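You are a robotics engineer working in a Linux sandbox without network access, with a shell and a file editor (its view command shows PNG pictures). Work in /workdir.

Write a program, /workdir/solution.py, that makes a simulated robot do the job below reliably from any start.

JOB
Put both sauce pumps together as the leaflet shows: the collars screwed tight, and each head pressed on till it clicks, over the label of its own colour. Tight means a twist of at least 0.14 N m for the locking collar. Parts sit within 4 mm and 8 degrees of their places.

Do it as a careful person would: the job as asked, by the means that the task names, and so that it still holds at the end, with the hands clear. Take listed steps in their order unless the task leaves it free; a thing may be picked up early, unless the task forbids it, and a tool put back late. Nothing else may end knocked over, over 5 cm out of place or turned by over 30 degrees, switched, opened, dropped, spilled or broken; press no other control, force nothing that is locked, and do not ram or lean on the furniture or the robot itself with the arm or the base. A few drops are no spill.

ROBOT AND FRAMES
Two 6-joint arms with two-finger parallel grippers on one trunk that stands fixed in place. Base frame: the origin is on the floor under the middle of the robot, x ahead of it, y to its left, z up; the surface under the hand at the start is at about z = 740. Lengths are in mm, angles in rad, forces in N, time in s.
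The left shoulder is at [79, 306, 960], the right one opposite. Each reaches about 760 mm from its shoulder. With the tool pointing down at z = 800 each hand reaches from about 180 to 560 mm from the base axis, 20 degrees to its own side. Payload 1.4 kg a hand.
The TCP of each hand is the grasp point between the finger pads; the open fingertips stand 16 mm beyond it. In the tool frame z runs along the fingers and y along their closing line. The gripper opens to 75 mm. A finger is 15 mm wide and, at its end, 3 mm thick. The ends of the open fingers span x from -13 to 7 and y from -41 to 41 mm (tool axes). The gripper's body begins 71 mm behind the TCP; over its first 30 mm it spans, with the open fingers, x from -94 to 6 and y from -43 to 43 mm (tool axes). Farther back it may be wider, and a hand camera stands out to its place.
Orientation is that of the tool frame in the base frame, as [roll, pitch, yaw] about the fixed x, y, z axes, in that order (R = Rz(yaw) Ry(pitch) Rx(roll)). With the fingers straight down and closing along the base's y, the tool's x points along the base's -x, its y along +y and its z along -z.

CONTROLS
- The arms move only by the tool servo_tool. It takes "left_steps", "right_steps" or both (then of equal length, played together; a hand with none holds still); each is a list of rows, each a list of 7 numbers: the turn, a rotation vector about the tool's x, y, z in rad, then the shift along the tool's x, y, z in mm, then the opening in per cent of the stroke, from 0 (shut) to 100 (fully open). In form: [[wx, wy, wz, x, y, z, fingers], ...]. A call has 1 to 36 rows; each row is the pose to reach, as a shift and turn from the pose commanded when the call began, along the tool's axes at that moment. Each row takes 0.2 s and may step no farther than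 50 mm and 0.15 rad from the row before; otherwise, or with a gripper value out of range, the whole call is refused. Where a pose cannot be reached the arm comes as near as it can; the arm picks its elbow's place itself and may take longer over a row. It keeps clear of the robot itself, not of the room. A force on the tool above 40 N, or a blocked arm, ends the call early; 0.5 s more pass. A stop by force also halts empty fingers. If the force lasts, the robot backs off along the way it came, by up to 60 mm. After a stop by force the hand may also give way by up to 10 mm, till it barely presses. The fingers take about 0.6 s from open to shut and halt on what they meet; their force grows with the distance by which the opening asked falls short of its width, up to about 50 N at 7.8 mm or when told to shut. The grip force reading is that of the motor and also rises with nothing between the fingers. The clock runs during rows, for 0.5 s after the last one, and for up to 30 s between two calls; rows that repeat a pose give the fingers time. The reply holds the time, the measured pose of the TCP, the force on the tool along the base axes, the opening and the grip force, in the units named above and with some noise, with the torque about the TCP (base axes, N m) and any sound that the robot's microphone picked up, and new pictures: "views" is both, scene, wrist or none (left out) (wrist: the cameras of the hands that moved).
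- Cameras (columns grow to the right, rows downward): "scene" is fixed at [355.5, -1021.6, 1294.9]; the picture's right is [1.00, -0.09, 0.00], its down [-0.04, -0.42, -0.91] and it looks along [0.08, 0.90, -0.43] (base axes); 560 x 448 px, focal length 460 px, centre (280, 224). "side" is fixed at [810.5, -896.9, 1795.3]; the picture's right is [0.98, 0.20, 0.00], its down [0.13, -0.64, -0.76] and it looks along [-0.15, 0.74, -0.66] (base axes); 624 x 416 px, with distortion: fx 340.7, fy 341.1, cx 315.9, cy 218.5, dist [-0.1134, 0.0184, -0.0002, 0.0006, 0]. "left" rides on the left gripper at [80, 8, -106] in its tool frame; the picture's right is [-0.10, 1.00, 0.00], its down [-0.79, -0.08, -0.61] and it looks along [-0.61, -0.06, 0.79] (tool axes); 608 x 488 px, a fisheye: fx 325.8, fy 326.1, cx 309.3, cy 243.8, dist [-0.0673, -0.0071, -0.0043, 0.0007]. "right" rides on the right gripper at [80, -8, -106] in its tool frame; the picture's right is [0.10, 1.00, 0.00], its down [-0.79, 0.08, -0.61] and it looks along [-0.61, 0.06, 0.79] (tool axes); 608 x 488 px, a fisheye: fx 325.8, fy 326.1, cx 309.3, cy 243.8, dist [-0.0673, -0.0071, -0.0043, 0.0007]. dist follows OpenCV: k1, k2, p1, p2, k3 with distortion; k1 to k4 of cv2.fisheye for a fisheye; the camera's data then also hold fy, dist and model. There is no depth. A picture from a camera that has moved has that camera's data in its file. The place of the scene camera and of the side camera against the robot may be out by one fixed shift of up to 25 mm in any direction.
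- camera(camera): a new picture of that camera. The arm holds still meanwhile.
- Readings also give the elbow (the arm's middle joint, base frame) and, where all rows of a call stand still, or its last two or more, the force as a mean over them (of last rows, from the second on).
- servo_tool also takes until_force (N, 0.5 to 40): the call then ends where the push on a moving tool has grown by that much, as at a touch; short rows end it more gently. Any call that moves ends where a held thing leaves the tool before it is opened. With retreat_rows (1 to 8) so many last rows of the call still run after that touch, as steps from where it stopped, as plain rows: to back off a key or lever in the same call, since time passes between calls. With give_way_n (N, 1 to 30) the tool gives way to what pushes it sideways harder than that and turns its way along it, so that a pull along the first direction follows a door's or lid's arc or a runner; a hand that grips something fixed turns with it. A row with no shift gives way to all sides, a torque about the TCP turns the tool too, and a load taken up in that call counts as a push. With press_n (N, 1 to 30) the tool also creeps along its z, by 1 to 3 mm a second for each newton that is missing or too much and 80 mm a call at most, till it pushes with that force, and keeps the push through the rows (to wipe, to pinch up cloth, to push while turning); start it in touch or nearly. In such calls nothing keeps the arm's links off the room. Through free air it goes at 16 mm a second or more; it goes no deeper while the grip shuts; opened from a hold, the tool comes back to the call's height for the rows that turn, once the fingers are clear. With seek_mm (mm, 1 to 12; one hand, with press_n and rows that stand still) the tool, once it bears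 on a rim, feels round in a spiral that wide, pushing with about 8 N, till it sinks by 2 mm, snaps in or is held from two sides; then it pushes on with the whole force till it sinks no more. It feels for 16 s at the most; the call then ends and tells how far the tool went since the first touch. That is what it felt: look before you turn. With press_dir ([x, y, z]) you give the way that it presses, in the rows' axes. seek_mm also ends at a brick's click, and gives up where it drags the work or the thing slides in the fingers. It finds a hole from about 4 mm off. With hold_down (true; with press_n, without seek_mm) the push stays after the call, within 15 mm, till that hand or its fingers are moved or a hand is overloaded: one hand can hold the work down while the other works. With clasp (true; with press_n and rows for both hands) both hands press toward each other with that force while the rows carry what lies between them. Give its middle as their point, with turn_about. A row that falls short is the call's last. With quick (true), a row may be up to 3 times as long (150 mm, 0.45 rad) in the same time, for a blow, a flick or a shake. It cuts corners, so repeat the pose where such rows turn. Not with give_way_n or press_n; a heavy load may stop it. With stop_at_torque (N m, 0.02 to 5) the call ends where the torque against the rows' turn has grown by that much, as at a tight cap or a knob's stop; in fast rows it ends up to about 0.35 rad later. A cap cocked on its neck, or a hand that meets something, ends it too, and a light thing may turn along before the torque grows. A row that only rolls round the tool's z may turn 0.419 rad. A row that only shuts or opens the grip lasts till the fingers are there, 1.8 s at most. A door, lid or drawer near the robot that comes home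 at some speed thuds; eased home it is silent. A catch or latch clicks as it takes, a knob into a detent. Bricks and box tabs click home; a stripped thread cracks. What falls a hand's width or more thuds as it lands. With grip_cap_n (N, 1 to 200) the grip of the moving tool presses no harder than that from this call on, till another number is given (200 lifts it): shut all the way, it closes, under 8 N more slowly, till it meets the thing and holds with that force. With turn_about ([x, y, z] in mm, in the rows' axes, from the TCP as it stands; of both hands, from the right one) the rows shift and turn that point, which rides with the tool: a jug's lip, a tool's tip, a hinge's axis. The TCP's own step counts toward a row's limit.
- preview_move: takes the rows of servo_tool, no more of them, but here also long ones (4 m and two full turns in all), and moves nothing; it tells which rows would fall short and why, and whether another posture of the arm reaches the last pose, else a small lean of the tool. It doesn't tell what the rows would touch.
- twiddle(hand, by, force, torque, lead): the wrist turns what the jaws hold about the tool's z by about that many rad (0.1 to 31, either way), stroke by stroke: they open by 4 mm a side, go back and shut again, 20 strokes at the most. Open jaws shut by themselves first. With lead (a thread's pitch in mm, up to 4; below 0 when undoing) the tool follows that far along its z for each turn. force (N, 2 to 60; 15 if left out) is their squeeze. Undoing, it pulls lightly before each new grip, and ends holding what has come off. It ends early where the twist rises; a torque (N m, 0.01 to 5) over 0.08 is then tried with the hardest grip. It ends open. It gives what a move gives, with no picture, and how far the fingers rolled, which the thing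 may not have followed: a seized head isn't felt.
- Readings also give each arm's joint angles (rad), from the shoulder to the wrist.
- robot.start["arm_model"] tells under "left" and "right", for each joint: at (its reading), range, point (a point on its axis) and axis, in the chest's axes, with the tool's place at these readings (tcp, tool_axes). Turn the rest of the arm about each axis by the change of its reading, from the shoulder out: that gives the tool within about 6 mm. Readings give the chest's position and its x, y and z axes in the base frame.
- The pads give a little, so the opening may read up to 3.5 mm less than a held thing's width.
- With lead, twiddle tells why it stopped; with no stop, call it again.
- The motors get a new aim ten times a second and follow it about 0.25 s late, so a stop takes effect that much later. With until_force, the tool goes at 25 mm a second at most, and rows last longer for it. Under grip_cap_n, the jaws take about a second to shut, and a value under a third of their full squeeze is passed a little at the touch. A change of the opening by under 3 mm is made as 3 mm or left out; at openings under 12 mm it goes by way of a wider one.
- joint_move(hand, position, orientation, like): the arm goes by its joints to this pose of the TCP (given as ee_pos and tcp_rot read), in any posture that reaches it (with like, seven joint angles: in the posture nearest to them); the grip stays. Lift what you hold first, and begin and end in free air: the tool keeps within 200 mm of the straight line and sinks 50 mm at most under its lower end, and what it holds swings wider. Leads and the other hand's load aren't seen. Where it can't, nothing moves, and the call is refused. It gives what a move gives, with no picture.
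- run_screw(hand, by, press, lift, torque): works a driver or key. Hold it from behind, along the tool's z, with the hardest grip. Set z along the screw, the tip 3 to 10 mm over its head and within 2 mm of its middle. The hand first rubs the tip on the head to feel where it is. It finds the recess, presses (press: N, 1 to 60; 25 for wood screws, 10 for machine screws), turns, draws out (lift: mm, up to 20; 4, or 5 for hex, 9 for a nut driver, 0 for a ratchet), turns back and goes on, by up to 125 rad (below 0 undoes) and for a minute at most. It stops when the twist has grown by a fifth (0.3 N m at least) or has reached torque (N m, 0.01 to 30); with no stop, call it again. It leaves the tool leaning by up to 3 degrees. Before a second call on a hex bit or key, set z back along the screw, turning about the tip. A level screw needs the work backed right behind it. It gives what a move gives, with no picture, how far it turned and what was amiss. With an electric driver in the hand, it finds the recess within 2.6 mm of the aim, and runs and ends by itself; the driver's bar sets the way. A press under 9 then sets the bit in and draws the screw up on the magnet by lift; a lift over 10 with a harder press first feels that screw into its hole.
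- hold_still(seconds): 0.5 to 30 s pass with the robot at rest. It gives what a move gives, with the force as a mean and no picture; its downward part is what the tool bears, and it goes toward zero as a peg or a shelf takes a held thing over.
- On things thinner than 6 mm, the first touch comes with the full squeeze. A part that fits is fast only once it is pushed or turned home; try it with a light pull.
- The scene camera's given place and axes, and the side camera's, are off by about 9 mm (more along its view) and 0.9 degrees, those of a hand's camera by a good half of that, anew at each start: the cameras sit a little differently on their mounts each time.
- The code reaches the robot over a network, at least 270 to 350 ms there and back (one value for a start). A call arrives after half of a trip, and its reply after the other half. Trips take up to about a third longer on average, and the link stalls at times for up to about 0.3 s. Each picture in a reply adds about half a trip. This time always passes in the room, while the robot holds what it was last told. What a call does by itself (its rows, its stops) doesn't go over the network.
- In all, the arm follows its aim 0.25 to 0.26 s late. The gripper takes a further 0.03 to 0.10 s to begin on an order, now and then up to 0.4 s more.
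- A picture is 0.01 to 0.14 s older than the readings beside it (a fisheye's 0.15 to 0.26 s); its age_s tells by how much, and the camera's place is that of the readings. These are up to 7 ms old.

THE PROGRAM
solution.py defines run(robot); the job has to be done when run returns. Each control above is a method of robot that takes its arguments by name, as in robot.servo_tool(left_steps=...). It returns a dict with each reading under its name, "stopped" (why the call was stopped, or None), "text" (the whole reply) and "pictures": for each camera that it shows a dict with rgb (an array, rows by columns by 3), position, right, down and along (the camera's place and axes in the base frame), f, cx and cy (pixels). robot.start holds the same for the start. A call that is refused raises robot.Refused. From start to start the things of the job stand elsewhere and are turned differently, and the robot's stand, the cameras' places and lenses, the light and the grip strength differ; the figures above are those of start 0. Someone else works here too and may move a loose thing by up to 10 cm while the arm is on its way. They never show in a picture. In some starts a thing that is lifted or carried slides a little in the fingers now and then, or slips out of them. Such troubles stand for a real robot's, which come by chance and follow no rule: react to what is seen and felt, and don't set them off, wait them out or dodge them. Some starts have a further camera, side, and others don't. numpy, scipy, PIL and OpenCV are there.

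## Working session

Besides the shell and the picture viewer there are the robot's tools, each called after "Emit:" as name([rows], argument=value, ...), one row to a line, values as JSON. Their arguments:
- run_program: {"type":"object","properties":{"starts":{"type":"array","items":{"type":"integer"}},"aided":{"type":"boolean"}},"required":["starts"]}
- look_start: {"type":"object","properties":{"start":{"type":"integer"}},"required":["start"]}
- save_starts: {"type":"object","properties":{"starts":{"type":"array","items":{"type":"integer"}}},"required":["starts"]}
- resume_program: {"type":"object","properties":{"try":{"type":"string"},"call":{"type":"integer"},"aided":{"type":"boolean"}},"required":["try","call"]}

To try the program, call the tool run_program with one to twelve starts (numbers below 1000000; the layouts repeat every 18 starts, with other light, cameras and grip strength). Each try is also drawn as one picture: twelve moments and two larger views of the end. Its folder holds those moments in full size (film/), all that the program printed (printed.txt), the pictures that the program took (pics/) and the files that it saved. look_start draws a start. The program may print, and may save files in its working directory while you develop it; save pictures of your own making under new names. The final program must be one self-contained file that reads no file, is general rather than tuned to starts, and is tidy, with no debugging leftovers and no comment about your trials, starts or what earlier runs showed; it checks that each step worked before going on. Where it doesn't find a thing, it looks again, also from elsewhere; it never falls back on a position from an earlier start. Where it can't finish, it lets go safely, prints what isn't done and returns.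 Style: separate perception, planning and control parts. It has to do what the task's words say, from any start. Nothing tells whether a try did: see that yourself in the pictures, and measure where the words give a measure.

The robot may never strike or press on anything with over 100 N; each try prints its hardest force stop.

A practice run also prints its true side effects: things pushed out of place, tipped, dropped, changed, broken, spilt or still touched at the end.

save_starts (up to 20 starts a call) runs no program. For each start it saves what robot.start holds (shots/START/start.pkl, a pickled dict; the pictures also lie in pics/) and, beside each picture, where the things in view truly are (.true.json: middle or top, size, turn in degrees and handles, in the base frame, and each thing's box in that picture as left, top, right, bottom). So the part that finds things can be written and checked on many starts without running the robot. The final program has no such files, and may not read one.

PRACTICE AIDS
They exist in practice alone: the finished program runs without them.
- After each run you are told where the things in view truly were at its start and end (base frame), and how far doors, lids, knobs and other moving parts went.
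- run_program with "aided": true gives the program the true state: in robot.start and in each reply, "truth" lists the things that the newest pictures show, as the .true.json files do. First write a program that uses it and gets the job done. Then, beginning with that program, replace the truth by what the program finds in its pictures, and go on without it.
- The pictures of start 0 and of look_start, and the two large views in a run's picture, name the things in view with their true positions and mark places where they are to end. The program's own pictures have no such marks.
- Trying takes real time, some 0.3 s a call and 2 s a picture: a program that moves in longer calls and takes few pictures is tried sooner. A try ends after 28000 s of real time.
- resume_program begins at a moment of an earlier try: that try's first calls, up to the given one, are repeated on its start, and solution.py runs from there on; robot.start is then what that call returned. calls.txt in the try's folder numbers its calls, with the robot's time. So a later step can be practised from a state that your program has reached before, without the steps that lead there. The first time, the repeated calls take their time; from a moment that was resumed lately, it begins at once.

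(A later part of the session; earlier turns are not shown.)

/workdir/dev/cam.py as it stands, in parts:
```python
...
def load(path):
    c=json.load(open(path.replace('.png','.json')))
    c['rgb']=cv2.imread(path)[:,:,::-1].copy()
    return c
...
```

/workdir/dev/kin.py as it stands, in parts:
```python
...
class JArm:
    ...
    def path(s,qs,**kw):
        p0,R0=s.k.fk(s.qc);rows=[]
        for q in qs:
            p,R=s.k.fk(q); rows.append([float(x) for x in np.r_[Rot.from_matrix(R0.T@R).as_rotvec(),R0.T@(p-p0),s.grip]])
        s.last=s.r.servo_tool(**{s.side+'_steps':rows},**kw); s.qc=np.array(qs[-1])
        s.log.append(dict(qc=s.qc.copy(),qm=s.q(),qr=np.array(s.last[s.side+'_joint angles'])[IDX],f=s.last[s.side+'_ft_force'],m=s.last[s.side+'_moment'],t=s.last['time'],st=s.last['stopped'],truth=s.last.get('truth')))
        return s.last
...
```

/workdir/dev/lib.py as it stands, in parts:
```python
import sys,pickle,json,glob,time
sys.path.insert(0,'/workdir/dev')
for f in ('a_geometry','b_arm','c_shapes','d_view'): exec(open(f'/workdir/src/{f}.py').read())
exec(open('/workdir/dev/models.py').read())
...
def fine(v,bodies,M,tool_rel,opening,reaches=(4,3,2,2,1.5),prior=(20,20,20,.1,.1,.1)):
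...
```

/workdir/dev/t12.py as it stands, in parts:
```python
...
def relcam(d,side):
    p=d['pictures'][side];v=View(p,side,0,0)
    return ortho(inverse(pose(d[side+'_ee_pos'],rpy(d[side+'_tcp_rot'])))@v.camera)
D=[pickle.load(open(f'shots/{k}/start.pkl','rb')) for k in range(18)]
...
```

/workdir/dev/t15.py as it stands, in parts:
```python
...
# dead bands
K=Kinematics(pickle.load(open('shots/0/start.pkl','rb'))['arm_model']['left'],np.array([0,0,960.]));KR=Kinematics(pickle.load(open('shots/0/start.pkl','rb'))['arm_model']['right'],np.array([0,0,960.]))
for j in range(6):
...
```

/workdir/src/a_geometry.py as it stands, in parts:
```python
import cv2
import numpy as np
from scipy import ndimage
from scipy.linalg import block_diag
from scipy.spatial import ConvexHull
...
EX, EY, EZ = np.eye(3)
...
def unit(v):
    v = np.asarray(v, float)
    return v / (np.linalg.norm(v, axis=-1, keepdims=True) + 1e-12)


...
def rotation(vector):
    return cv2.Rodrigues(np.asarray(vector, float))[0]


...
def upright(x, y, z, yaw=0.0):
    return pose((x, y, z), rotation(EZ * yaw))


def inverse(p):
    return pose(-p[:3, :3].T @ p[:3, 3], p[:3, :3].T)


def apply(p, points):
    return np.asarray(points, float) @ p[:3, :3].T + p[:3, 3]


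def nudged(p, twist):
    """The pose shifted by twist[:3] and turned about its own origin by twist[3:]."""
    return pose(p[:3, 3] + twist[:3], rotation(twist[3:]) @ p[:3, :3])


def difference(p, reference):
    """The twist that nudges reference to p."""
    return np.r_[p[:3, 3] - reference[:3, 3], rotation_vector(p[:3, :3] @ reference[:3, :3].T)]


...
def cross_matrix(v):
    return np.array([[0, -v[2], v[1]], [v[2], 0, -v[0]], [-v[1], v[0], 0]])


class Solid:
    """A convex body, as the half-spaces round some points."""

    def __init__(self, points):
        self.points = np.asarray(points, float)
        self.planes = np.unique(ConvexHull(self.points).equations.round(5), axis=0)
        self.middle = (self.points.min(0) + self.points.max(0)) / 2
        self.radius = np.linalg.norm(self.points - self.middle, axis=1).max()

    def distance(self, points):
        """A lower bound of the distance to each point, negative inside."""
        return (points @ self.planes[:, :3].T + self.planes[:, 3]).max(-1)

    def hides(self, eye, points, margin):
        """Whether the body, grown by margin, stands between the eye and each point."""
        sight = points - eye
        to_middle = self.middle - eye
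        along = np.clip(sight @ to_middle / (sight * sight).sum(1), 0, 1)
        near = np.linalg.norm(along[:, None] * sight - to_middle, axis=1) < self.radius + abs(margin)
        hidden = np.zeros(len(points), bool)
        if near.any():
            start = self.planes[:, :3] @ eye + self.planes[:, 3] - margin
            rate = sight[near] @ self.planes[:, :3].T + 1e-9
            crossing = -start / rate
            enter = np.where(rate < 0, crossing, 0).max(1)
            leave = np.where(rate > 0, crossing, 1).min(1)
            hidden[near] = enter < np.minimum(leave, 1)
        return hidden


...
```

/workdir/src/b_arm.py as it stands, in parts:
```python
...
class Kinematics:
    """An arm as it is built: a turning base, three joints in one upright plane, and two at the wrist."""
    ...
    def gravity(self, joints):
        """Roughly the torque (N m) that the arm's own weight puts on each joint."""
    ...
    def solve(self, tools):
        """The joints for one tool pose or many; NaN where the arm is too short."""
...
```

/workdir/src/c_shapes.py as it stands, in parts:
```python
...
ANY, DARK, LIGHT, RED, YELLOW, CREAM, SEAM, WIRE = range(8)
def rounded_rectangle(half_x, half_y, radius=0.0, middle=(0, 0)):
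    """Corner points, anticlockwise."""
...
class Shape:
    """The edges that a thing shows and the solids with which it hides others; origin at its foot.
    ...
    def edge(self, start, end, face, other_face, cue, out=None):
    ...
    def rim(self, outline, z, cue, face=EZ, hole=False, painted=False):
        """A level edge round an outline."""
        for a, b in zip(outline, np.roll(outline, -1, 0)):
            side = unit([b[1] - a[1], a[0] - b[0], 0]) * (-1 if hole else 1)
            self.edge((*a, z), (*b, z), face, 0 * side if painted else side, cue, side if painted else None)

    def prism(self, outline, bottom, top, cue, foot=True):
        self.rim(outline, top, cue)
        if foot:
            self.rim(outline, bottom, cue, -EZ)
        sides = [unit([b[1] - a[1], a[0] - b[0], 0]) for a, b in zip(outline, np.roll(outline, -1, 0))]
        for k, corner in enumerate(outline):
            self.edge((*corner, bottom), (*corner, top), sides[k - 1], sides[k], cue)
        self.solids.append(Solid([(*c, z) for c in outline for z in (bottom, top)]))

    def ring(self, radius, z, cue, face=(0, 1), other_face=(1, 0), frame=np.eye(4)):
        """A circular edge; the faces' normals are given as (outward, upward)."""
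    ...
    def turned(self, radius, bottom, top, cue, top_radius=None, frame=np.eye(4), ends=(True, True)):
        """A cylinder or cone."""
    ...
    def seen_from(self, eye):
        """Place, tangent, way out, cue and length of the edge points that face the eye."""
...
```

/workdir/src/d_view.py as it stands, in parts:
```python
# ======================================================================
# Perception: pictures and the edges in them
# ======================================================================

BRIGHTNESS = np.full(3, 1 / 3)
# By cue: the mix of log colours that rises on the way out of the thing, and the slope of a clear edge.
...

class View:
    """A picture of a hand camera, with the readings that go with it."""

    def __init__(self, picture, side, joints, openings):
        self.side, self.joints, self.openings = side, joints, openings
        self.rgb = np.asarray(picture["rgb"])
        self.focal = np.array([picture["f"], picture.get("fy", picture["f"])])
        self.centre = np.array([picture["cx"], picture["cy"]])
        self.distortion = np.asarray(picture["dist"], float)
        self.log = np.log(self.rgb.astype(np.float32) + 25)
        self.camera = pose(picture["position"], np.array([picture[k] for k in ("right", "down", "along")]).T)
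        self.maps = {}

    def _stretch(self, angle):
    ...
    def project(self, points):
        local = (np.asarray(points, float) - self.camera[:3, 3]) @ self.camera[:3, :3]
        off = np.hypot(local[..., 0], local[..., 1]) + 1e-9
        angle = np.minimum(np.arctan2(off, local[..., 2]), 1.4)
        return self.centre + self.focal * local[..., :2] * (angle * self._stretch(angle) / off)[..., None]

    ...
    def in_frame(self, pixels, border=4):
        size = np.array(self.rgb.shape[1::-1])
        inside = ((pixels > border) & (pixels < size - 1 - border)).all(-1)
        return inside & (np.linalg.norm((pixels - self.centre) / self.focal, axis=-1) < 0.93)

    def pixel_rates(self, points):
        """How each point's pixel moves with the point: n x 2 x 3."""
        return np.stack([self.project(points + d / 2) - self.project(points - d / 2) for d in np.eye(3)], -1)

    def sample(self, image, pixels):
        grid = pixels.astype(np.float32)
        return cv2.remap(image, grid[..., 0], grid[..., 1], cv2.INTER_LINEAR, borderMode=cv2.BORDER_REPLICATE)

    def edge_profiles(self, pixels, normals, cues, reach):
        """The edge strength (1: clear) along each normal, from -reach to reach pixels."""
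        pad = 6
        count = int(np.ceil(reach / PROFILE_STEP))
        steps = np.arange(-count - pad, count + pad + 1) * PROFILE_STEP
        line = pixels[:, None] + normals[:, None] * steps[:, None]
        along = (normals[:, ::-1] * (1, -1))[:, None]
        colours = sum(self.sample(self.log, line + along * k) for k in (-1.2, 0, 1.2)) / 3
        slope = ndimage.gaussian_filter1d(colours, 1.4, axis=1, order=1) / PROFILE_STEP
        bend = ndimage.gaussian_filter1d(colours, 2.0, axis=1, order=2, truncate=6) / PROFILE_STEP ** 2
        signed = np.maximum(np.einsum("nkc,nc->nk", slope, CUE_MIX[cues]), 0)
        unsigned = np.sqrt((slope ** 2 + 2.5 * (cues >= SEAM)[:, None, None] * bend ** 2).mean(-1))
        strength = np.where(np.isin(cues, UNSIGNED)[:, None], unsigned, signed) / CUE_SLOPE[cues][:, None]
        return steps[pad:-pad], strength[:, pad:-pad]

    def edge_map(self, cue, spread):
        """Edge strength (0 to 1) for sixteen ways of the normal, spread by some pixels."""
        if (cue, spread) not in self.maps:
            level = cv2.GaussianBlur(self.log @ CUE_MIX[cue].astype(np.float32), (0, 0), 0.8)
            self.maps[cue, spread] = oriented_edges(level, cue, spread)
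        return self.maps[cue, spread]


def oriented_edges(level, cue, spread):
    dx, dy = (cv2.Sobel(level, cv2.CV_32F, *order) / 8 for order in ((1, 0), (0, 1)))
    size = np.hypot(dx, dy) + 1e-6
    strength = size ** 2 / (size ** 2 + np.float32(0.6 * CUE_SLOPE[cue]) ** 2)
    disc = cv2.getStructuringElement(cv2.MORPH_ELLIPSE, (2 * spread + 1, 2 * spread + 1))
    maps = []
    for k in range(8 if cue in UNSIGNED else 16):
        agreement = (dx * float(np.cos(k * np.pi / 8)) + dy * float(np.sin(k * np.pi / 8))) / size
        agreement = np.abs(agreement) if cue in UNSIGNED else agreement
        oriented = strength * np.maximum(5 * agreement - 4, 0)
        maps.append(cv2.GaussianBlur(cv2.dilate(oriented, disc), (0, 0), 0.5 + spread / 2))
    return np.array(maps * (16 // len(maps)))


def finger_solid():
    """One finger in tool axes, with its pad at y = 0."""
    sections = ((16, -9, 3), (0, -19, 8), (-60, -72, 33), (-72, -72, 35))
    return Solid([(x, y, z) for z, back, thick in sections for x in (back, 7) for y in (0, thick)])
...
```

View /workdir/v/a.jpg

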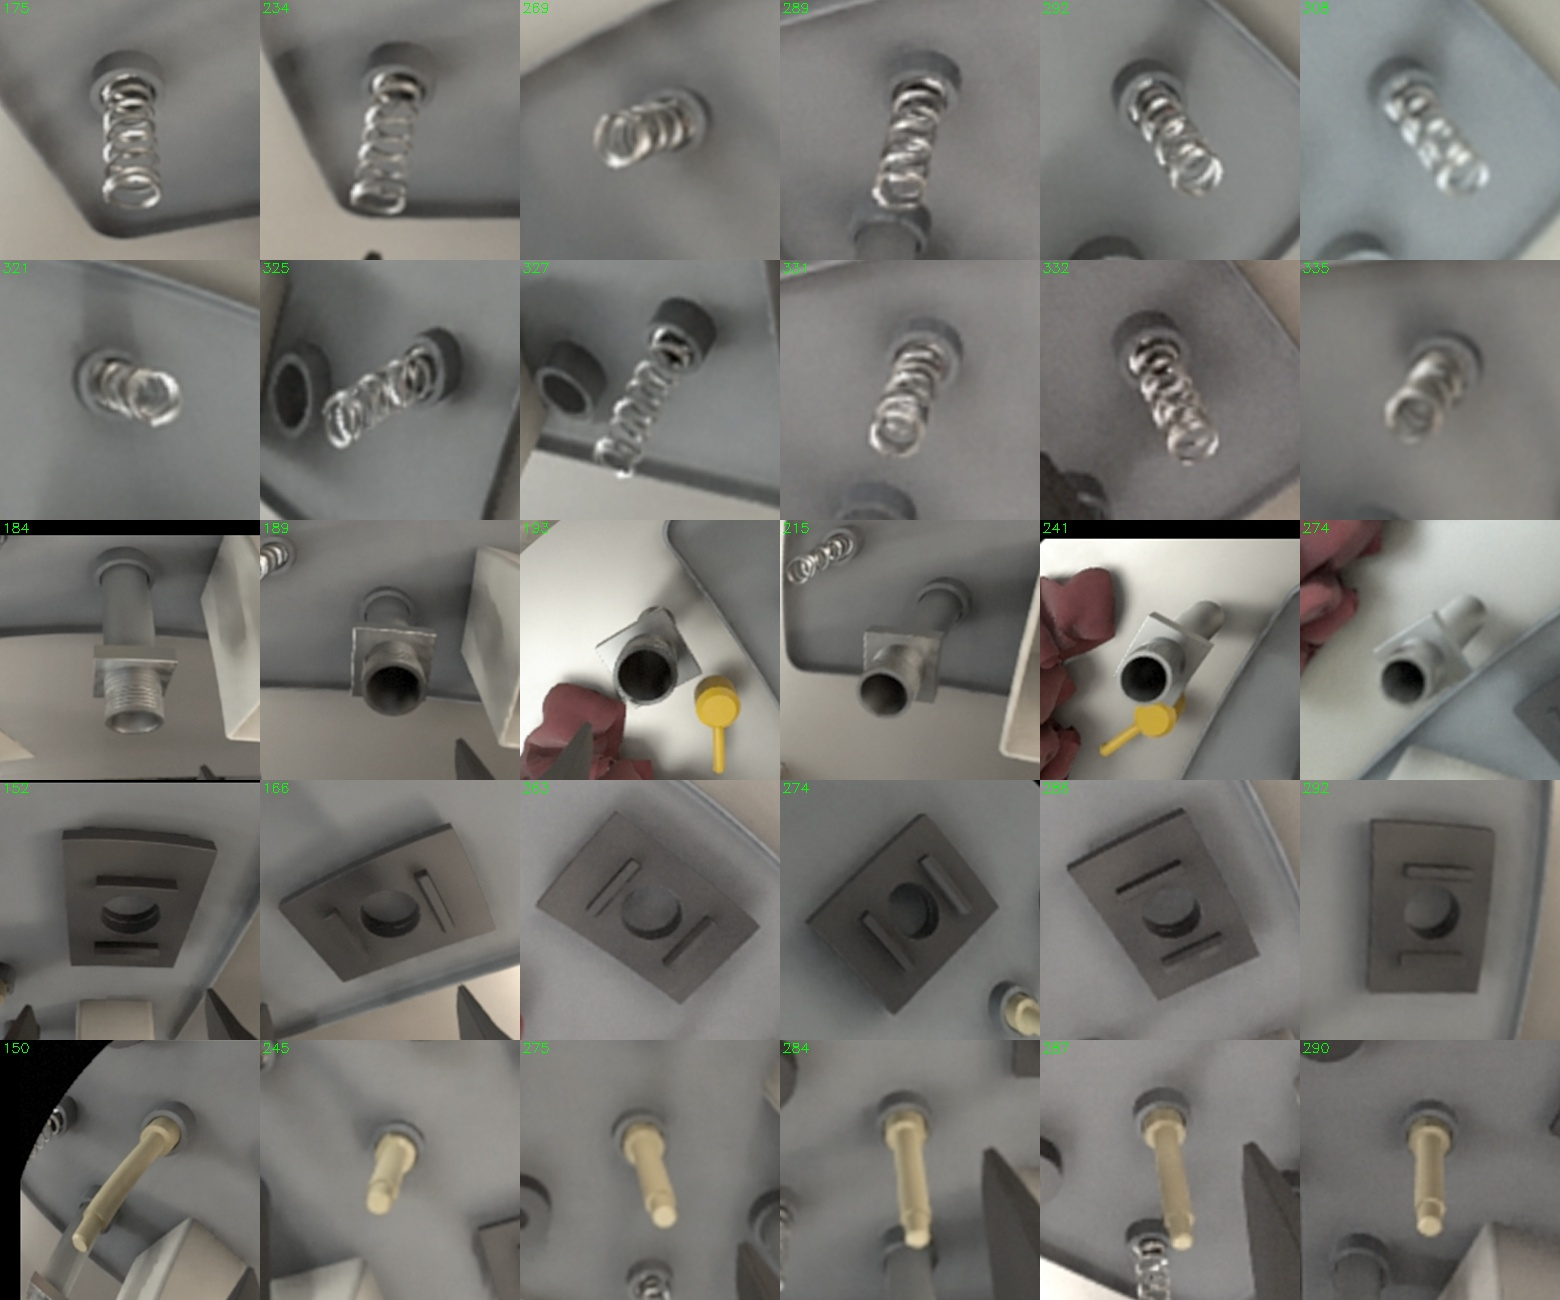

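```bash
cd /workdir && mkdir -p dev/old && cp src/*.py dev/old/ && sed -i "s#/workdir/src/{f}.py#/workdir/dev/old/{f}.py#" dev/lib.py && python - <<'E'
s=open('src/a_geometry.py').read()
s=s.replace('''import cv2
import numpy as np
from scipy import ndimage
''','''"""Puts two sauce pumps together as their leaflet shows, with two soft arms and their hand cameras."""

import itertools
from collections import namedtuple

import cv2
import numpy as np
from scipy import ndimage
''')
a=s.index('class Solid:')
s=s[:a]+'''def about(point):
    """Turns a twist about the base frame's origin into the same twist about a point."""
    return np.block([[np.eye(3), -cross_matrix(point)], [np.zeros((3, 3)), np.eye(3)]])


class Solid:
    """A convex body round some points: its half-spaces, and points along its edges."""

    def __init__(self, points, spacing=5.0):
        self.points = np.asarray(points, float)
        hull = ConvexHull(self.points)
        self.planes = np.unique(hull.equations.round(4), axis=0)
        self.middle = (self.points.min(0) + self.points.max(0)) / 2
        self.radius = np.linalg.norm(self.points - self.middle, axis=1).max()
        lines = []
        for face, neighbours in enumerate(hull.neighbors):
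            for corner, other in enumerate(neighbours):
                if other > face and hull.equations[face, :3] @ hull.equations[other, :3] < 0.999:
                    start, end = self.points[np.delete(hull.simplices[face], corner)]
                    lines.append(np.linspace(start, end, 2 + int(np.linalg.norm(end - start) / spacing)))
        self.outline = np.unique(np.vstack(lines).round(2), axis=0)

    def distance(self, points):
        """A lower bound of the distance to each point, negative inside."""
        return (points @ self.planes[:, :3].T + self.planes[:, 3]).max(-1)

    def hides(self, eye, points, margin):
        """Whether the body, grown by margin, stands between the eye and each point."""
        start = self.planes[:, :3] @ eye + self.planes[:, 3] - margin
        rate = (points - eye) @ self.planes[:, :3].T + 1e-9
        crossing = -start / rate
        enter = np.where(rate < 0, crossing, 0).max(1)
        leave = np.where(rate > 0, crossing, 1).min(1)
        return enter < np.minimum(leave, 1)


def block(low, high, spacing=5.0):
    return Solid(list(itertools.product(*zip(low, high))), spacing)


def drum(radius, bottom, top, frame=np.eye(4), top_radius=None, spacing=8.0):
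    angles = np.arange(16) * np.pi / 8
    rings = ((radius, bottom), (top_radius or radius, top))
    return Solid(apply(frame, [(r * np.cos(a), r * np.sin(a), z) for r, z in rings for a in angles]), spacing)


class Bulk:
    """Solids at their places; each piece is (solid, pose)."""

    def __init__(self, pieces=()):
        self.pieces = list(pieces)
        self.middles = np.array([apply(place, solid.middle) for solid, place in self.pieces]).reshape(-1, 3)
        self.radii = np.array([solid.radius for solid, _ in self.pieces])

    def __add__(self, other):
        return Bulk(self.pieces + other.pieces)

    def lowest(self):
        return min((solid.points @ place[2, :3]).min() + place[2, 3] for solid, place in self.pieces)

    def corners(self):
        return np.vstack([apply(place, solid.points) for solid, place in self.pieces])

    def gap(self, other, enough):
        """The distance to another bulk (negative where they overlap), but no more than enough."""
        apart = np.linalg.norm(self.middles[:, None] - other.middles, axis=2) - self.radii[:, None] - other.radii
        for i, k in np.argwhere(apart < enough):
            (first, first_place), (second, second_place) = self.pieces[i], other.pieces[k]
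            forth = inverse(second_place) @ first_place
            back = inverse(forth)
            if max(second.distance(apply(forth, first.middle)) - first.radius,
                   first.distance(apply(back, second.middle)) - second.radius) < enough:
                enough = min(enough, second.distance(apply(forth, first.outline)).min(),
                             first.distance(apply(back, second.outline)).min())
        return enough

    def hides(self, eye, points, margin):
        """Whether any of it stands between the eye and each point."""
        hidden = np.zeros(len(points), bool)
        if not self.pieces:
            return hidden
        sight, to_middles = points - eye, self.middles - eye
        lengths = (sight * sight).sum(1)[:, None]
        products = sight @ to_middles.T
        along = np.clip(products / lengths, 0, 1)
        near = along * (along * lengths - 2 * products) + (to_middles ** 2).sum(1) < (self.radii + abs(margin)) ** 2
        for k in np.flatnonzero(near.any(0)):
            solid, back, asked = self.pieces[k][0], inverse(self.pieces[k][1]), near[:, k] & ~hidden
            hidden[asked] = solid.hides(apply(back, eye), apply(back, points[asked]), margin)
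        return hidden
'''
open('src/a_geometry.py','w').write(s)

s=open('src/b_arm.py').read()
s+='''

def finger_piece(*sections):
    """A piece of a finger in tool axes, its pad at y = 0; a section is (z, the x of its back, its thickness)."""
    return Solid([(x, y, z) for z, back, thickness in sections for x in (back, 7) for y in (0, thickness)], 3.0)


FINGER = (finger_piece((16, -6.5, 2.6), (-9, -28, 7.2)), finger_piece((-9, -28, 7.2), (-50, -65, 24), (-71, -85, 25)))
FINGERTIP_CORNERS = np.array([(7, 0, 16), (-6.5, 0, 16), (-28, 0, -9)])
PALM = (block((-95, -46, -101), (8, 46, -64), 8.0), drum(33, -205, -101, pose((-44, 0, 0)), spacing=16.0))
CAMERA_BODY = (block((-17, -17, -22), (17, 17, 3)), )
CAMERA_STALK = block((0, -12, -124), (75, 12, -108), 8.0)
LINK = drum(44, -30, 285, spacing=25.0)
KNUCKLE = drum(44, -40, 100, spacing=20.0)
WRIST_MOTOR = drum(36, 0, 108, spacing=20.0)
OTHER_FINGER = np.diag([1.0, -1.0, 1.0, 1.0])


def finger_bulk(tool, opening):
    pad = pose((0, opening / 2, 0))
    mirrored = [(MIRRORED[piece], tool @ inverse(pad)) for piece in FINGER]
    return Bulk([(piece, tool @ pad) for piece in FINGER] + mirrored)
'''
s=s.replace('''OTHER_FINGER = np.diag([1.0, -1.0, 1.0, 1.0])


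def finger_bulk(tool, opening):
    pad = pose((0, opening / 2, 0))
    mirrored = [(MIRRORED[piece], tool @ inverse(pad)) for piece in FINGER]
    return Bulk([(piece, tool @ pad) for piece in FINGER] + mirrored)
''','''OTHER_FINGER = tuple(Solid(piece.points * (1, -1, 1), 3.0) for piece in FINGER)
FULL_OPENING = 75.0


def gripper_bulk(tool, opening):
    one, other = (tool @ pose((0, sign * opening / 2, 0)) for sign in (1, -1))
    return Bulk([(piece, one) for piece in FINGER] + [(piece, other) for piece in OTHER_FINGER]
                + [(piece, tool) for piece in PALM])


def pointing(origin, direction):
    """A pose whose z runs along a direction."""
    z = unit(direction)
    x = unit(np.cross(EY if abs(z[1]) < 0.9 else EX, z))
    return pose(origin, np.array([x, np.cross(z, x), z]).T)


def link_bulk(points, axes):
    """The arm from its shoulder to its wrist."""
    forward = axes[4] * np.sign(axes[4] @ np.cross(axes[3], points[3] - points[4]))
    return Bulk([(LINK, pointing(points[1], points[2] - points[1])), (LINK, pointing(points[2], points[3] - points[2])),
                 (KNUCKLE, pointing(points[3], points[4] - points[3])), (WRIST_MOTOR, pointing(points[4], forward))])
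''').replace("CAMERA_BODY = (block((-17, -17, -22), (17, 17, 3)), )","CAMERA_BODY = block((-17, -17, -22), (17, 17, 3))")
open('src/b_arm.py','w').write(s)

s=open('src/c_shapes.py').read()
s=s.replace("        self.solids.append(Solid([(*c, z) for c in outline for z in (bottom, top)]))","        self.solids.append(Solid([(*corner, z) for corner in outline for z in (bottom, top)]))")
s+='''
    def bulk(self, place):
        return Bulk((solid, place) for solid in self.solids)


TABLE = 740.0
TRAY_FLOOR = 4.0
TRAY_HALF = np.array([130.5, 161.9])
CUPS = {"piston": (12, 5, 14.0), "spring": (85, 60, 14.0), "barrel": (12, 100, 17.7)}
BAY_X = {"yellow": -52.3, "red": 52.3}


def stand_shape():
    shape = Shape(5)
    shape.prism(rounded_rectangle(105, 65), 0, 50, SEAM, foot=False)
    for x in BAY_X.values():
        shape.rim(rounded_rectangle(30.6, 44.6, 0, (x, 0)), 50, SEAM, hole=True)
    shape.spacing = 2.5
    for x, cue in ((BAY_X["yellow"], YELLOW), (BAY_X["red"], RED)):
        shape.rim(rounded_rectangle(42, 6.75, 0, (x, -55.4)), 50.2, cue, painted=True)
        label = rounded_rectangle(41.8, 15.8, 0, (x, 27.4))
        for a, b in zip(label, np.roll(label, -1, 0)):
            shape.edge((a[0], -65.2, a[1]), (b[0], -65.2, b[1]), -EY, 0 * EY, cue, unit([b[1] - a[1], 0, a[0] - b[0]]))
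    return shape


def tray_shape(sign):
    """The left tray (sign 1) or its mirror image."""
    shape = Shape(6)
    outline = rounded_rectangle(*TRAY_HALF, 15.4)
    shape.rim(outline, 12.15, DARK)
    shape.rim(outline, 1, DARK, -EZ)
    for axis, end in itertools.product((0, 1), (1, -1)):
        low, high = np.r_[-TRAY_HALF, 0], np.r_[TRAY_HALF, 12]
        low[axis], high[axis] = sorted(end * (TRAY_HALF[axis] - np.array([0, 8])))
        shape.solids.append(block(low, high, 8.0))
    shape.spacing = 2.5
    for x, y, radius in CUPS.values():
        shape.turned(radius, TRAY_FLOOR, 15.7, ANY, frame=pose((sign * x, y, 0)))
    return shape


def jar_shape():
    shape = Shape(4)
    shape.prism(rounded_rectangle(28.7, 42.6, 2.5), 0, 105, ANY)
    shape.rim(rounded_rectangle(26.1, 40), 105, LIGHT, hole=True)
    return shape


def lid_shape():
    shape = Shape(3)
    shape.prism(rounded_rectangle(26.2, 40), 0, 5.8, DARK)
    shape.prism(rounded_rectangle(28.8, 42.9), 5.8, 13.3, DARK)
    shape.ring(13.55, 13.3, ANY, (0, 1), (-1, 0))
    for y in (22.1, -22.1):
        shape.prism(rounded_rectangle(15.8, 2.4, 0, (0, y)), 13.3, 17.2, ANY)
    return shape


def barrel_shape():
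    shape = Shape(2.5)
    shape.turned(12.9, 0, 80.4, ANY, ends=(True, False))
    shape.prism(rounded_rectangle(18, 18), 80.4, 87.7, ANY)
    shape.turned(13, 87.7, 110, ANY, ends=(False, True))
    shape.ring(10.7, 110, ANY, (0, 1), (-1, 0))
    return shape


def spring_shape():
    shape = Shape(3)
    shape.turned(8.8, 0, 60, WIRE)
    return shape


def piston_shape():
    shape = Shape(2)
    shape.turned(9.9, 0, 20, CREAM)
    shape.turned(6.2, 20, 76.5, CREAM, ends=(False, True))
    shape.turned(4.8, 76.5, 88, CREAM, ends=(False, True))
    return shape


def collar_shape():
    shape = Shape(2)
    shape.turned(18.8, 0, 16, DARK)
    shape.ring(6.5, 16, ANY, (0, 1), (-1, 0))
    return shape


def head_shape(cue):
    """Its spout points along -y."""
    shape = Shape(2)
    shape.turned(14.8, 0, 23.6, cue, ends=(True, False))
    shape.ring(14.8, 23.6, cue, unit([1, 1]), (1, 0))
    shape.turned(14.8, 23.6, 28, cue, 10.9, ends=(False, True))
    root, bend, tip = np.array([(0, 0, 19.3), (0, -49.7, 19.3), (0, -55.5, 9.75)])
    shape.turned(3.85, 15, 49.7, cue, frame=pointing(root, bend - root), ends=(False, False))
    shape.turned(3.85, 2, np.linalg.norm(tip - bend), cue, frame=pointing(bend, tip - bend), ends=(False, True))
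    return shape


def fingers_shape(opening):
    """The fingers' outline as their own camera sees it, in tool axes."""
    lines = [(EY, [(7, 2.7, 14.5), (7, 7.2, -9), (7, 13, -25), (7, 21.6, -45)]), (EZ, [(5.2, 0.3, 16.1), (5.2, 2, 16.1)])]
    if opening > 20:
        lines.append((-EY, [(-7.6, 0, 14), (-23.5, 0.4, -3.8), (-45.3, 2, -28)]))
    shape = Shape(1.5)
    for (out, corners), mirror in itertools.product(lines, ((1, 1, 1), (1, -1, 1))):
        corners = (np.array(corners) + EY * opening / 2) * mirror
        for start, end in zip(corners, corners[1:]):
            shape.edge(start, end, EX, 0 * EX, ANY, out * mirror)
    return shape


# folds: how many turns about its axis leave it the same (0: it is round).
Kind = namedtuple("Kind", "name shape height folds")
STAND = Kind("stand", stand_shape(), 50, 1)
TRAYS = {"left": Kind("left tray", tray_shape(1), 12, 1), "right": Kind("right tray", tray_shape(-1), 12, 1)}
JAR = Kind("jar", jar_shape(), 105, 2)
LID = Kind("lid", lid_shape(), 17, 2)
BARREL = Kind("barrel", barrel_shape(), 110, 4)
SPRING = Kind("spring", spring_shape(), 60, 0)
PISTON = Kind("piston", piston_shape(), 88, 0)
COLLAR = Kind("collar", collar_shape(), 16, 0)
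HEADS = {"red": Kind("red head", head_shape(RED), 28, 1), "yellow": Kind("yellow head", head_shape(YELLOW), 28, 1)}
'''
open('src/c_shapes.py','w').write(s)

s=open('src/d_view.py').read()
s=s[:s.index('    def edge_profiles')]
s=s[:s.index('BRIGHTNESS =')]+'''BRIGHTNESS = np.array([1, 1, 1, 0]) / 3
# By cue: the mix of log colours and texture that rises on the way out of the thing, and the slope of a clear edge.
CUE_MIX = np.array([BRIGHTNESS, BRIGHTNESS, -BRIGHTNESS, (-1, 0.6, 0.4, 0), (-0.5, -0.5, 1, 0), (-0.5, -0.5, 1, 0),
                    BRIGHTNESS, (0, 0, 0, -1)], np.float32)
CUE_SLOPE = np.array([0.04, 0.05, 0.04, 0.06, 0.06, 0.025, 0.04, 0.012])
UNSIGNED = (ANY, SEAM)
PROFILE_STEP = 0.5
WAYS = np.array([np.cos(np.arange(16) * np.pi / 8), np.sin(np.arange(16) * np.pi / 8)], np.float32)


'''+s[s.index('class View:'):]
s=s.replace('''    def __init__(self, picture, side, joints, openings):
        self.side, self.joints, self.openings = side, joints, openings
''','''    def __init__(self, picture, side, stances):
        self.side, self.stances = side, stances
''').replace('''        self.log = np.log(self.rgb.astype(np.float32) + 25)
''','''        colours = np.log(self.rgb.astype(np.float32) + 25)
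        grey = colours.mean(-1)
        detail = cv2.GaussianBlur(grey, (0, 0), 0.7) - cv2.GaussianBlur(grey, (0, 0), 2.5)
        self.channels = np.dstack([colours, cv2.GaussianBlur(np.minimum(np.abs(detail), 0.15), (0, 0), 2.0)])
''').replace("        self.maps = {}\n","        self.cover = Bulk()\n")
s+='''    def edge_profiles(self, pixels, normals, cues, reach):
        """The edge strength (1: clear) along each normal, from -reach to reach pixels."""
        pad = 6
        count = int(np.ceil(reach / PROFILE_STEP))
        steps = np.arange(-count - pad, count + pad + 1) * PROFILE_STEP
        line = pixels[:, None] + normals[:, None] * steps[:, None]
        along = (normals[:, ::-1] * (1, -1))[:, None]
        values = sum(self.sample(self.channels, line + along * k) for k in (-1.2, 0, 1.2)) / 3
        if (cues == WIRE).any():
            strip = np.array([self.sample(self.channels, line + along * k) for k in np.arange(-8, 8.1, 1.6)]) @ BRIGHTNESS
            values[..., 3] = np.minimum(np.abs(np.diff(strip, 2, axis=0)), 0.2).mean(0)
        slope = ndimage.gaussian_filter1d(values, 1.4, axis=1, order=1) / PROFILE_STEP
        bend = ndimage.gaussian_filter1d(values[..., :3], 2.0, axis=1, order=2, truncate=6) / PROFILE_STEP ** 2
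        signed = np.maximum(np.einsum("nkc,nc->nk", slope, CUE_MIX[cues]), 0)
        unsigned = np.sqrt((slope[..., :3] ** 2 + 2.5 * (cues == SEAM)[:, None, None] * bend ** 2).mean(-1))
        strength = np.where(np.isin(cues, UNSIGNED)[:, None], unsigned, signed) / CUE_SLOPE[cues][:, None]
        return steps[pad:-pad], strength[:, pad:-pad]

    def nearest_edges(self, pixels, normals, cues, reach):
        """How far out the best edge within reach lies from each pixel, and how clear it is (0 to 1)."""
        steps, strength = self.edge_profiles(pixels, normals, cues, reach + 0.5)
        inner = strength[:, 1:-1]
        peaks = (inner >= strength[:, :-2]) & (inner > strength[:, 2:])
        merit = peaks * np.sqrt(inner) * np.exp(-0.5 * (steps[1:-1] / (0.6 * reach)) ** 2)
        best = merit.argmax(1) + 1
        before, peak, after = (strength[np.arange(len(best)), best + k] for k in (-1, 0, 1))
        offsets = steps[best] + PROFILE_STEP * np.clip(0.5 * (before - after) / (before - 2 * peak + after - 1e-9), -1, 1)
        return offsets, (merit.max(1) > 0) * peak ** 2 / (peak ** 2 + 0.5)


def oriented_edges(channels, cue):
    """Edge strength (0 to 1) for each of sixteen ways of the normal."""
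    level = cv2.GaussianBlur(channels @ CUE_MIX[cue], (0, 0), 0.7)
    slope = np.dstack([cv2.Sobel(level, cv2.CV_32F, *order) / 8 for order in ((1, 0), (0, 1))])
    size = np.linalg.norm(slope, axis=-1, keepdims=True) + np.float32(1e-6)
    agreement = ((slope / size).reshape(-1, 2) @ WAYS).reshape(*level.shape, 16)
    if cue in UNSIGNED:
        agreement = np.abs(agreement)
    return np.maximum(5 * agreement - 4, 0) * (size ** 2 / (size ** 2 + np.float32(0.6 * CUE_SLOPE[cue]) ** 2))


def spread_out(maps, halve=False):
    maps = cv2.dilate(maps, np.ones((3, 3), np.uint8))
    return np.ascontiguousarray(maps[::2, ::2]) if halve else cv2.GaussianBlur(maps, (0, 0), 0.9)


def way_of(normals):
    return np.rint(np.arctan2(normals[:, 1], normals[:, 0]) * 8 / np.pi).astype(int) % 16


class Outline:
    """The edge points of a shape that a view should show, and how they move with the shape's twist."""

    def __init__(self, view, shape, place, cover):
        eye = view.camera[:3, 3]
        rows = shape.seen_from(apply(inverse(place), eye))
        points = apply(place, rows[:, :3])
        shown = np.flatnonzero(view.in_frame(view.project(points)))
        shown = shown[~shape.bulk(place).hides(eye, points[shown], -0.4)]
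        shown = shown[~cover.hides(eye, points[shown], 1.2)]
        self.view, self.rows, self.cues = view, rows[shown], rows[shown, 9].astype(int)
        self.share = rows[shown, 10].sum() / rows[:, 10].sum()
        self.move_to(place)

    def move_to(self, place):
        levers, tangents, outs = (self.rows[:, k:k + 3] @ place[:3, :3].T for k in (0, 3, 6))
        self.pixels = self.view.project(levers + place[:3, 3])
        rates = self.view.pixel_rates(levers + place[:3, 3])
        tangents, outs = (np.einsum("nij,nj->ni", rates, v) for v in (tangents, outs))
        normals = unit(tangents[:, ::-1] * (1, -1))
        self.normals = normals * np.where((normals * outs).sum(1) < 0, -1, 1)[:, None]
        self.weights = np.minimum(1, np.linalg.norm(tangents, axis=1) * self.rows[:, 10] / 5)
        self.rates = np.concatenate([rates, np.cross(levers[:, None], rates)], -1)
        self.normal_rates = np.einsum("ni,nij->nj", self.normals, self.rates)

    def doubt(self, covariance):
        """How many pixels the edges may be off."""
        return np.sqrt(np.percentile(((self.normal_rates @ covariance) * self.normal_rates).sum(1), 80))

    def search(self, covariance):
        """The twist that lays the outline best on the picture's edges, by a swarm of guesses from coarse to fine."""
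        chance = np.random.default_rng(0)
        doubt = self.doubt(covariance)
        top_level = int(np.clip(np.log2(doubt / 1.5), 0, 3))
        some = chance.permutation(len(self.pixels))[:260]
        root = np.linalg.cholesky(covariance + np.eye(6) * 1e-10)
        rates, ways, cues = self.rates[some] @ root, way_of(self.normals[some]), self.cues[some]
        weights = self.weights[some] * np.where(cues == ANY, 1, 1.5)
        low = np.maximum(self.pixels.min(0) - 3.5 * doubt - 6, 0).astype(int)
        high = (self.pixels.max(0) + 3.5 * doubt + 6).astype(int)
        crop = self.view.channels[low[1]:high[1], low[0]:high[0]]
        pyramids = {cue: [oriented_edges(crop, cue)] for cue in set(cues)}
        for pyramid, _ in itertools.product(pyramids.values(), range(top_level)):
            pyramid.append(spread_out(pyramid[-1], halve=True))
        count = 300 * (1 + top_level)
        guesses = chance.normal(size=(count * (2 + top_level), 6)) * 1.2
        guesses[0] = 0
        firmness = np.einsum("nij,nik->jk", rates, rates) / len(rates)
        for level in range(top_level, -1, -1):
            maps = {cue: spread_out(pyramid[level]) for cue, pyramid in pyramids.items()}
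            for narrow in (1.6, 1.0, 0.6):
                moved = (guesses @ rates.reshape(-1, 6).T).reshape(len(guesses), -1, 2) + self.pixels[some] - low
                cells = np.rint(moved / 2 ** level).astype(np.int32)
                scores = -0.003 * (guesses ** 2).sum(1)
                for cue, strengths in maps.items():
                    of_cue = cues == cue
                    across = cells[:, of_cue, 0].clip(0, strengths.shape[1] - 1)
                    down = cells[:, of_cue, 1].clip(0, strengths.shape[0] - 1)
                    scores += strengths[down, across, ways[of_cue]] @ weights[of_cue] / weights.sum()
                best = guesses[np.argsort(-scores)[:20]]
                scatter = np.linalg.cholesky(np.linalg.inv(6 * firmness / (narrow * 2 ** level) ** 2 + 5 * np.eye(6)))
                guesses = np.vstack([best, best[chance.integers(0, 20, count)] + chance.normal(size=(count, 6)) @ scatter.T])
        return root @ best[0]


# The twist that fits best, what the picture tells of it (as information matrix and vector),
# the share of the expected edges that were found, and how much edge was expected.
Fit = namedtuple("Fit", "twist information evidence quality extent")
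NO_FIT = Fit(np.zeros(6), np.zeros((6, 6)), np.zeros(6), 0.0, 0.0)
PIXEL_NOISE = 0.6
EDGE_BIAS = 0.3


def fit_shape(view, shape, place, covariance, cover):
    """Fits a shape that is expected at a place, within the covariance of its twist."""
    outline = Outline(view, shape, place, cover)
    twist = np.zeros(6)
    for least in (1.3, 8.0):
        if outline.weights.sum() > 6 and outline.doubt(covariance) > least:
            twist = twist + outline.search(covariance / (1 if least < 2 else 16))
            outline = Outline(view, shape, nudged(place, twist), cover)
    if outline.weights.sum() <= 6:
        return NO_FIT
    prior = block_diag(np.linalg.inv(covariance + np.diag([1e-4] * 3 + [1e-8] * 3)), EDGE_BIAS ** -2)
    for reach in (3.0, 2.2, 1.8):
        offsets, clearness = view.nearest_edges(outline.pixels, outline.normals, outline.cues, reach)
        rates = np.c_[outline.normal_rates, np.where(outline.cues == WIRE, 3, 1)]
        misses = offsets
        offsets = offsets + rates[:, :6] @ twist
        for _ in range(3):
            weights = outline.weights * clearness / (1 + (misses / (0.33 * reach * rates[:, 6] ** 0.5)) ** 2)
            weighted = rates.T * weights / PIXEL_NOISE ** 2
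            information, evidence = weighted @ rates, weighted @ offsets
            solution = np.linalg.solve(information + prior, evidence)
            misses = offsets - rates @ solution
        twist = solution[:6]
        outline.move_to(nudged(place, twist))
    of_bias = information[:6, 6] / (information[6, 6] + prior[6, 6])
    found = outline.weights @ (clearness * (np.abs(misses) < rates[:, 6] ** 0.5)) / outline.weights.sum()
    return Fit(twist, information[:6, :6] - np.outer(of_bias, information[6, :6]), evidence[:6] - of_bias * evidence[6],
               found, outline.weights.sum())
'''
open('src/d_view.py','w').write(s)
E
cat > src/e_scene.py <<'E'


# ======================================================================
# Perception: one Kalman filter over the arms' errors and the things' poses
# ======================================================================

SIDES = ("left", "right")
# The read joints, how hard each is driven (-1 to 1), and the fingers' opening.
Stance = namedtuple("Stance", "joints drive opening")
# An arm's errors: its joints' offsets, play and sag, the twists of its base and camera, and a rest that drifts.
OFFSET, PLAY, SAG, BASE, MOUNT, REST = (slice(k, k + 6) for k in range(0, 36, 6))
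USUAL_ERRORS = np.r_[np.zeros(6), -0.0036, -0.0014, -0.0008, -0.0019, -0.0023, -0.0014, 0, 0, 0, 0.008, 0.018, 0,
                     np.zeros(18)]
ERROR_SPREAD = np.r_[0.012, 0.014, 0.017, 0.05, 0.035, 0.045, np.full(6, 0.0008), 0, 0.001, 0.001, 0.008, 0.01, 0,
                     8, 8, 9, 0.02, 0.022, 0, 4.5, 4, 5, 0.006, 0.006, 0.006, 0.7, 0.7, 0.7, 0.003, 0.003, 0.003]
SHAPE_ERROR = np.diag(np.square([0.12, 0.12, 0.12, 0.002, 0.002, 0.002]))
GOOD_FIT = 0.33


def spread(level, vertical, tilt, yaw):
    """The covariance of a twist."""
    return np.diag(np.square([level, level, vertical, tilt, tilt, yaw]))


class Arm:
    """Where an arm's hand and camera truly are, from its readings and the errors learnt so far."""

    def __init__(self, side, start, slot):
        self.side, self.slot = side, slot
        self.kinematics = Kinematics(start["arm_model"][side], np.array(start["chest position"]))
        self.errors = USUAL_ERRORS.copy()
        self.lens = View(start["pictures"][side], side, None)
        self.mount = inverse(read_tool(start, side)) @ self.lens.camera
        self.stance = Stance(self.kinematics.solve(read_tool(start, side)), np.zeros(6), start[side + "_grip_width"])
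        self.refresh()

    def refresh(self):
        joints, drive, _ = self.stance
        self.load = self.kinematics.gravity(joints)
        self.bias = self.errors[OFFSET] + self.errors[SAG] * self.load
        self.footing = nudged(pose(self.kinematics.base), self.errors[BASE]) @ pose(-self.kinematics.base)
        tool, points, axes = self.kinematics.forward(joints + self.bias + self.errors[PLAY] * drive)
        self.points, self.axes = apply(self.footing, points), axes @ self.footing[:3, :3].T
        self.tool = nudged(self.footing @ tool, self.errors[REST])
        self.eye = nudged(self.mount, self.errors[MOUNT])

    def joint_rates(self):
        """The twist about the base frame's origin for a turn of each joint."""
        return np.vstack([np.cross(self.points, self.axes).T, self.axes.T])

    def rates(self, of_camera):
        """The twist of the tool or the camera about the base frame's origin for each of the errors."""
        joints = self.joint_rates()
        mount = about(-apply(self.tool, self.eye[:3, 3])) @ block_diag(*[self.tool[:3, :3]] * 2)
        return np.hstack([joints, joints * self.stance.drive, joints * self.load, about(-self.points[0]),
                          mount * of_camera, about(-self.tool[:3, 3])])

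    def joints_for(self, tools):
        return self.kinematics.solve(inverse(self.footing) @ tools) - self.bias

    def tool_at(self, joints):
        return self.footing @ self.kinematics.tool(joints + self.bias)

    def hand_bulk(self, tool, opening):
        return gripper_bulk(tool, opening) + Bulk([(CAMERA_STALK, tool), (CAMERA_BODY, tool @ self.eye)])

    def links_at(self, joints):
        _, points, axes = self.kinematics.forward(joints + self.bias)
        return link_bulk(apply(self.footing, points), axes)

    def bulk(self):
        return self.hand_bulk(self.tool, self.stance.opening) + self.links_at(self.stance.joints)


def read_tool(reply, side):
    roll, pitch, yaw = reply[side + "_tcp_rot"]
    return pose(reply[side + "_ee_pos"], rotation(EZ * yaw) @ rotation(EY * pitch) @ rotation(EX * roll))


class Thing:
    """A thing on the table; while an arm holds it, its place is counted in that tool's frame."""

    def __init__(self, kind, place, slot):
        self.kind, self.place, self.slot = kind, place, slot
        self.holder = None
        self.lost = False

    @property
    def pose(self):
        return self.holder.tool @ self.place if self.holder else self.place

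    @property
    def middle(self):
        return apply(self.pose, EZ * self.kind.height / 2)

    def bulk(self):
        return self.kind.shape.bulk(self.pose)


class Scene:
    """All that is known of the arms and the things, with the covariance of it."""

    def __init__(self, start):
        size = len(ERROR_SPREAD)
        self.arms = {side: Arm(side, start, slice(k * size, (k + 1) * size)) for k, side in enumerate(SIDES)}
        self.covariance = np.diag(np.tile(ERROR_SPREAD, 2) ** 2)
        self.things = []
        self.clutter = Bulk()

    def stances(self):
        return {side: arm.stance for side, arm in self.arms.items()}

    def take_stances(self, stances):
        """Takes new readings; the farther an arm has moved, the less its last rest of error holds."""
        for side, stance in stances.items():
            arm = self.arms[side]
            kept = np.exp(-np.linalg.norm(stance.joints - arm.stance.joints) / 0.6
                          - 0.02 * np.abs(stance.drive - arm.stance.drive).sum())
            rest = np.arange(len(self.covariance))[arm.slot][REST]
            arm.errors[REST] *= kept
            self.covariance[rest] *= kept
            self.covariance[:, rest] *= kept
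            self.covariance[rest, rest] += (1 - kept ** 2) * ERROR_SPREAD[REST] ** 2
            arm.stance = stance
            arm.refresh()

    def add(self, kind, place, covariance):
        thing = Thing(kind, place, slice(len(self.covariance), len(self.covariance) + 6))
        self.covariance = block_diag(self.covariance, covariance)
        self.things.append(thing)
        return thing

    def put(self, thing, place, covariance):
        """Forgets what was known of a thing's pose, for this."""
        thing.place, thing.holder, thing.lost = place, None, False
        self.covariance[thing.slot] = self.covariance[:, thing.slot] = 0
        self.covariance[thing.slot, thing.slot] = covariance

    def loosen(self, thing, covariance):
        self.covariance[thing.slot, thing.slot] += covariance

    def hand_over(self, thing, holder):
        """From now on the thing rides with an arm's tool or, with None, stays where it is."""
        place, rates = thing.pose, self._rates(thing)
        if holder:
            rates[:, holder.slot] -= holder.rates(False)
        rates = about(place[:3, 3]) @ rates
        if holder:
            rates, place = block_diag(*[holder.tool[:3, :3].T] * 2) @ rates, inverse(holder.tool) @ place
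        change = np.eye(len(self.covariance))
        change[thing.slot] = rates
        self.covariance = change @ self.covariance @ change.T
        thing.place, thing.holder = place, holder

    def _rates(self, thing):
        """A thing's twist about the base frame's origin for each number of the filter's state."""
        rates = np.zeros((6, len(self.covariance)))
        rates[:, thing.slot] = about(-thing.pose[:3, 3])
        if thing.holder:
            rates[:, thing.slot] = rates[:, thing.slot] @ block_diag(*[thing.holder.tool[:3, :3]] * 2)
            rates[:, thing.holder.slot] = thing.holder.rates(False)
        return rates

    def doubt_between(self, thing, other, point):
        """The covariance of the point's shift on one thing against the other."""
        rates = (about(point) @ (self._rates(thing) - self._rates(other)))[:3]
        return rates @ self.covariance @ rates.T

    def _absorb(self, rates, information, evidence):
        across = self.covariance @ rates.T
        gain = across @ np.linalg.inv(np.eye(len(rates)) + information @ rates @ across)
        self.covariance = self.covariance - gain @ information @ across.T
        self.covariance = (self.covariance + self.covariance.T) / 2
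        change = gain @ evidence
        for arm in self.arms.values():
            arm.errors += change[arm.slot]
            arm.refresh()
        for thing in self.things:
            thing.place = nudged(thing.place, change[thing.slot])

    def insist(self, thing, weights, amount, noise):
        """Takes it as known, within noise, that the weighted sum of the thing's own twist is that amount."""
        rates = np.zeros((1, len(self.covariance)))
        rates[0, thing.slot] = weights
        self._absorb(rates, np.array([[noise ** -2]]), np.array([amount * noise ** -2]))

    def _absorb_fit(self, rates, fit):
        damping = np.linalg.inv(np.eye(6) + fit.information @ SHAPE_ERROR)
        self._absorb(rates, damping @ fit.information, damping @ fit.evidence)

    def cover(self, side, but=None):
        """What may hide things from an arm's camera."""
        pieces = list(self.clutter.pieces)
        for arm in self.arms.values():
            pieces += (gripper_bulk(arm.tool, arm.stance.opening) if arm.side == side else arm.bulk()).pieces
        return Bulk(pieces + [piece for thing in self.things if thing is not but and not thing.lost
                              for piece in thing.bulk().pieces])

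    def aim(self, view):
        """Sets the view's camera where the filter has it."""
        self.take_stances(view.stances)
        arm = self.arms[view.side]
        view.camera = arm.tool @ arm.eye
        view.cover = gripper_bulk(arm.tool, arm.stance.opening)
        return arm

    def fit(self, view, thing, looser=0):
        """Fits a thing in a view without learning from it; also gives how its twist hangs on the state."""
        arm = self.aim(view)
        rates = self._rates(thing)
        rates[:, arm.slot] -= arm.rates(True)
        rates = about(thing.pose[:3, 3]) @ rates
        covariance = rates @ self.covariance @ rates.T + SHAPE_ERROR + looser
        return fit_shape(view, thing.kind.shape, thing.pose, covariance, self.cover(view.side, thing)), rates

    def study_fingers(self, view):
        """Learns from the fingers in a view how its camera sits on the hand."""
        arm = self.aim(view)
        rates = np.zeros((6, len(self.covariance)))
        rates[:, arm.slot] = about(arm.tool[:3, 3]) @ (arm.rates(False) - arm.rates(True))
        fit = fit_shape(view, fingers_shape(arm.stance.opening), arm.tool, rates @ self.covariance @ rates.T, Bulk())
        if fit.quality > 0.45:
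            self._absorb_fit(rates, fit)
        return fit

    def study(self, view, things):
        """Learns from how these things show in a view, one after the other; gives their fits."""
        fits = {}
        for thing in things:
            if not thing.lost:
                fits[thing], rates = self.fit(view, thing)
                if fits[thing].quality > GOOD_FIT:
                    self._absorb_fit(rates, fits[thing])
        self.aim(view)
        return fits
E
cat > dev/lib2.py <<'E'
import sys,pickle,json,glob,time,os
sys.path.insert(0,'/workdir/dev')
exec(compile(''.join(open(f).read() for f in sorted(glob.glob('/workdir/src/*.py'))),'SRC','exec'))
from plot import plot,grid
np.set_printoptions(precision=2,suppress=True,linewidth=170)
exec(open('/workdir/dev/truth.py').read())
def draw(v,items,sc=1.5,box=None,gamma=0.7,text=''):
    im=(255*(v.rgb[:,:,::-1]/255.)**gamma).astype(np.uint8)
    box=box or (0,0,608,488)
    im=cv2.resize(im[box[1]:box[3],box[0]:box[2]],None,fx=sc,fy=sc,interpolation=cv2.INTER_CUBIC)
    for uv in items:
      for u in uv:
        cv2.circle(im,tuple((((u-box[:2]+.5)*sc-.5)*8).astype(int)),7 if sc>2 else 4,(0,255,0),-1,cv2.LINE_AA,3)
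    cv2.putText(im,text,(3,14),0,.5,(0,255,255))
    return im
def outlines(sc,v,things=None):
    return [Outline(v,t.kind.shape,t.pose,sc.cover(v.side,t)).pixels for t in things or sc.things]
E
cat > dev/truth.py <<'E'
KN={'sauce pump stand':STAND,'sauce jar':JAR,'jar lid':LID,'pump barrel':BARREL,'pump spring':SPRING,'pump piston':PISTON,'locking collar':COLLAR,'yellow pump head':HEADS['yellow'],'red pump head':HEADS['red'],'left sauce pump tray':TRAYS['left'],'right sauce pump tray':TRAYS['right']}
def truth_poses(things):
    out=[]
    for t in things:
        if t['name'] not in KN: continue
        p=upright(*t['centre'][:2],t['foot_top_z'][0],np.radians(t['yaw']))
        if 'head' in t['name']: p=p@pose((0,22,0))
        out.append((KN[t['name']],p))
    return out
def start_truth(s):
    import glob,json
    seen={}
    for f in sorted(glob.glob(f'/workdir/shots/{s%18}/pics/*.true.json')):
        for t in json.load(open(f))['things']: seen[(t['name'],tuple(t['centre']))]=t
    out=truth_poses(seen.values())
    sy=[p for n,p in out if n is STAND][0][1,3]
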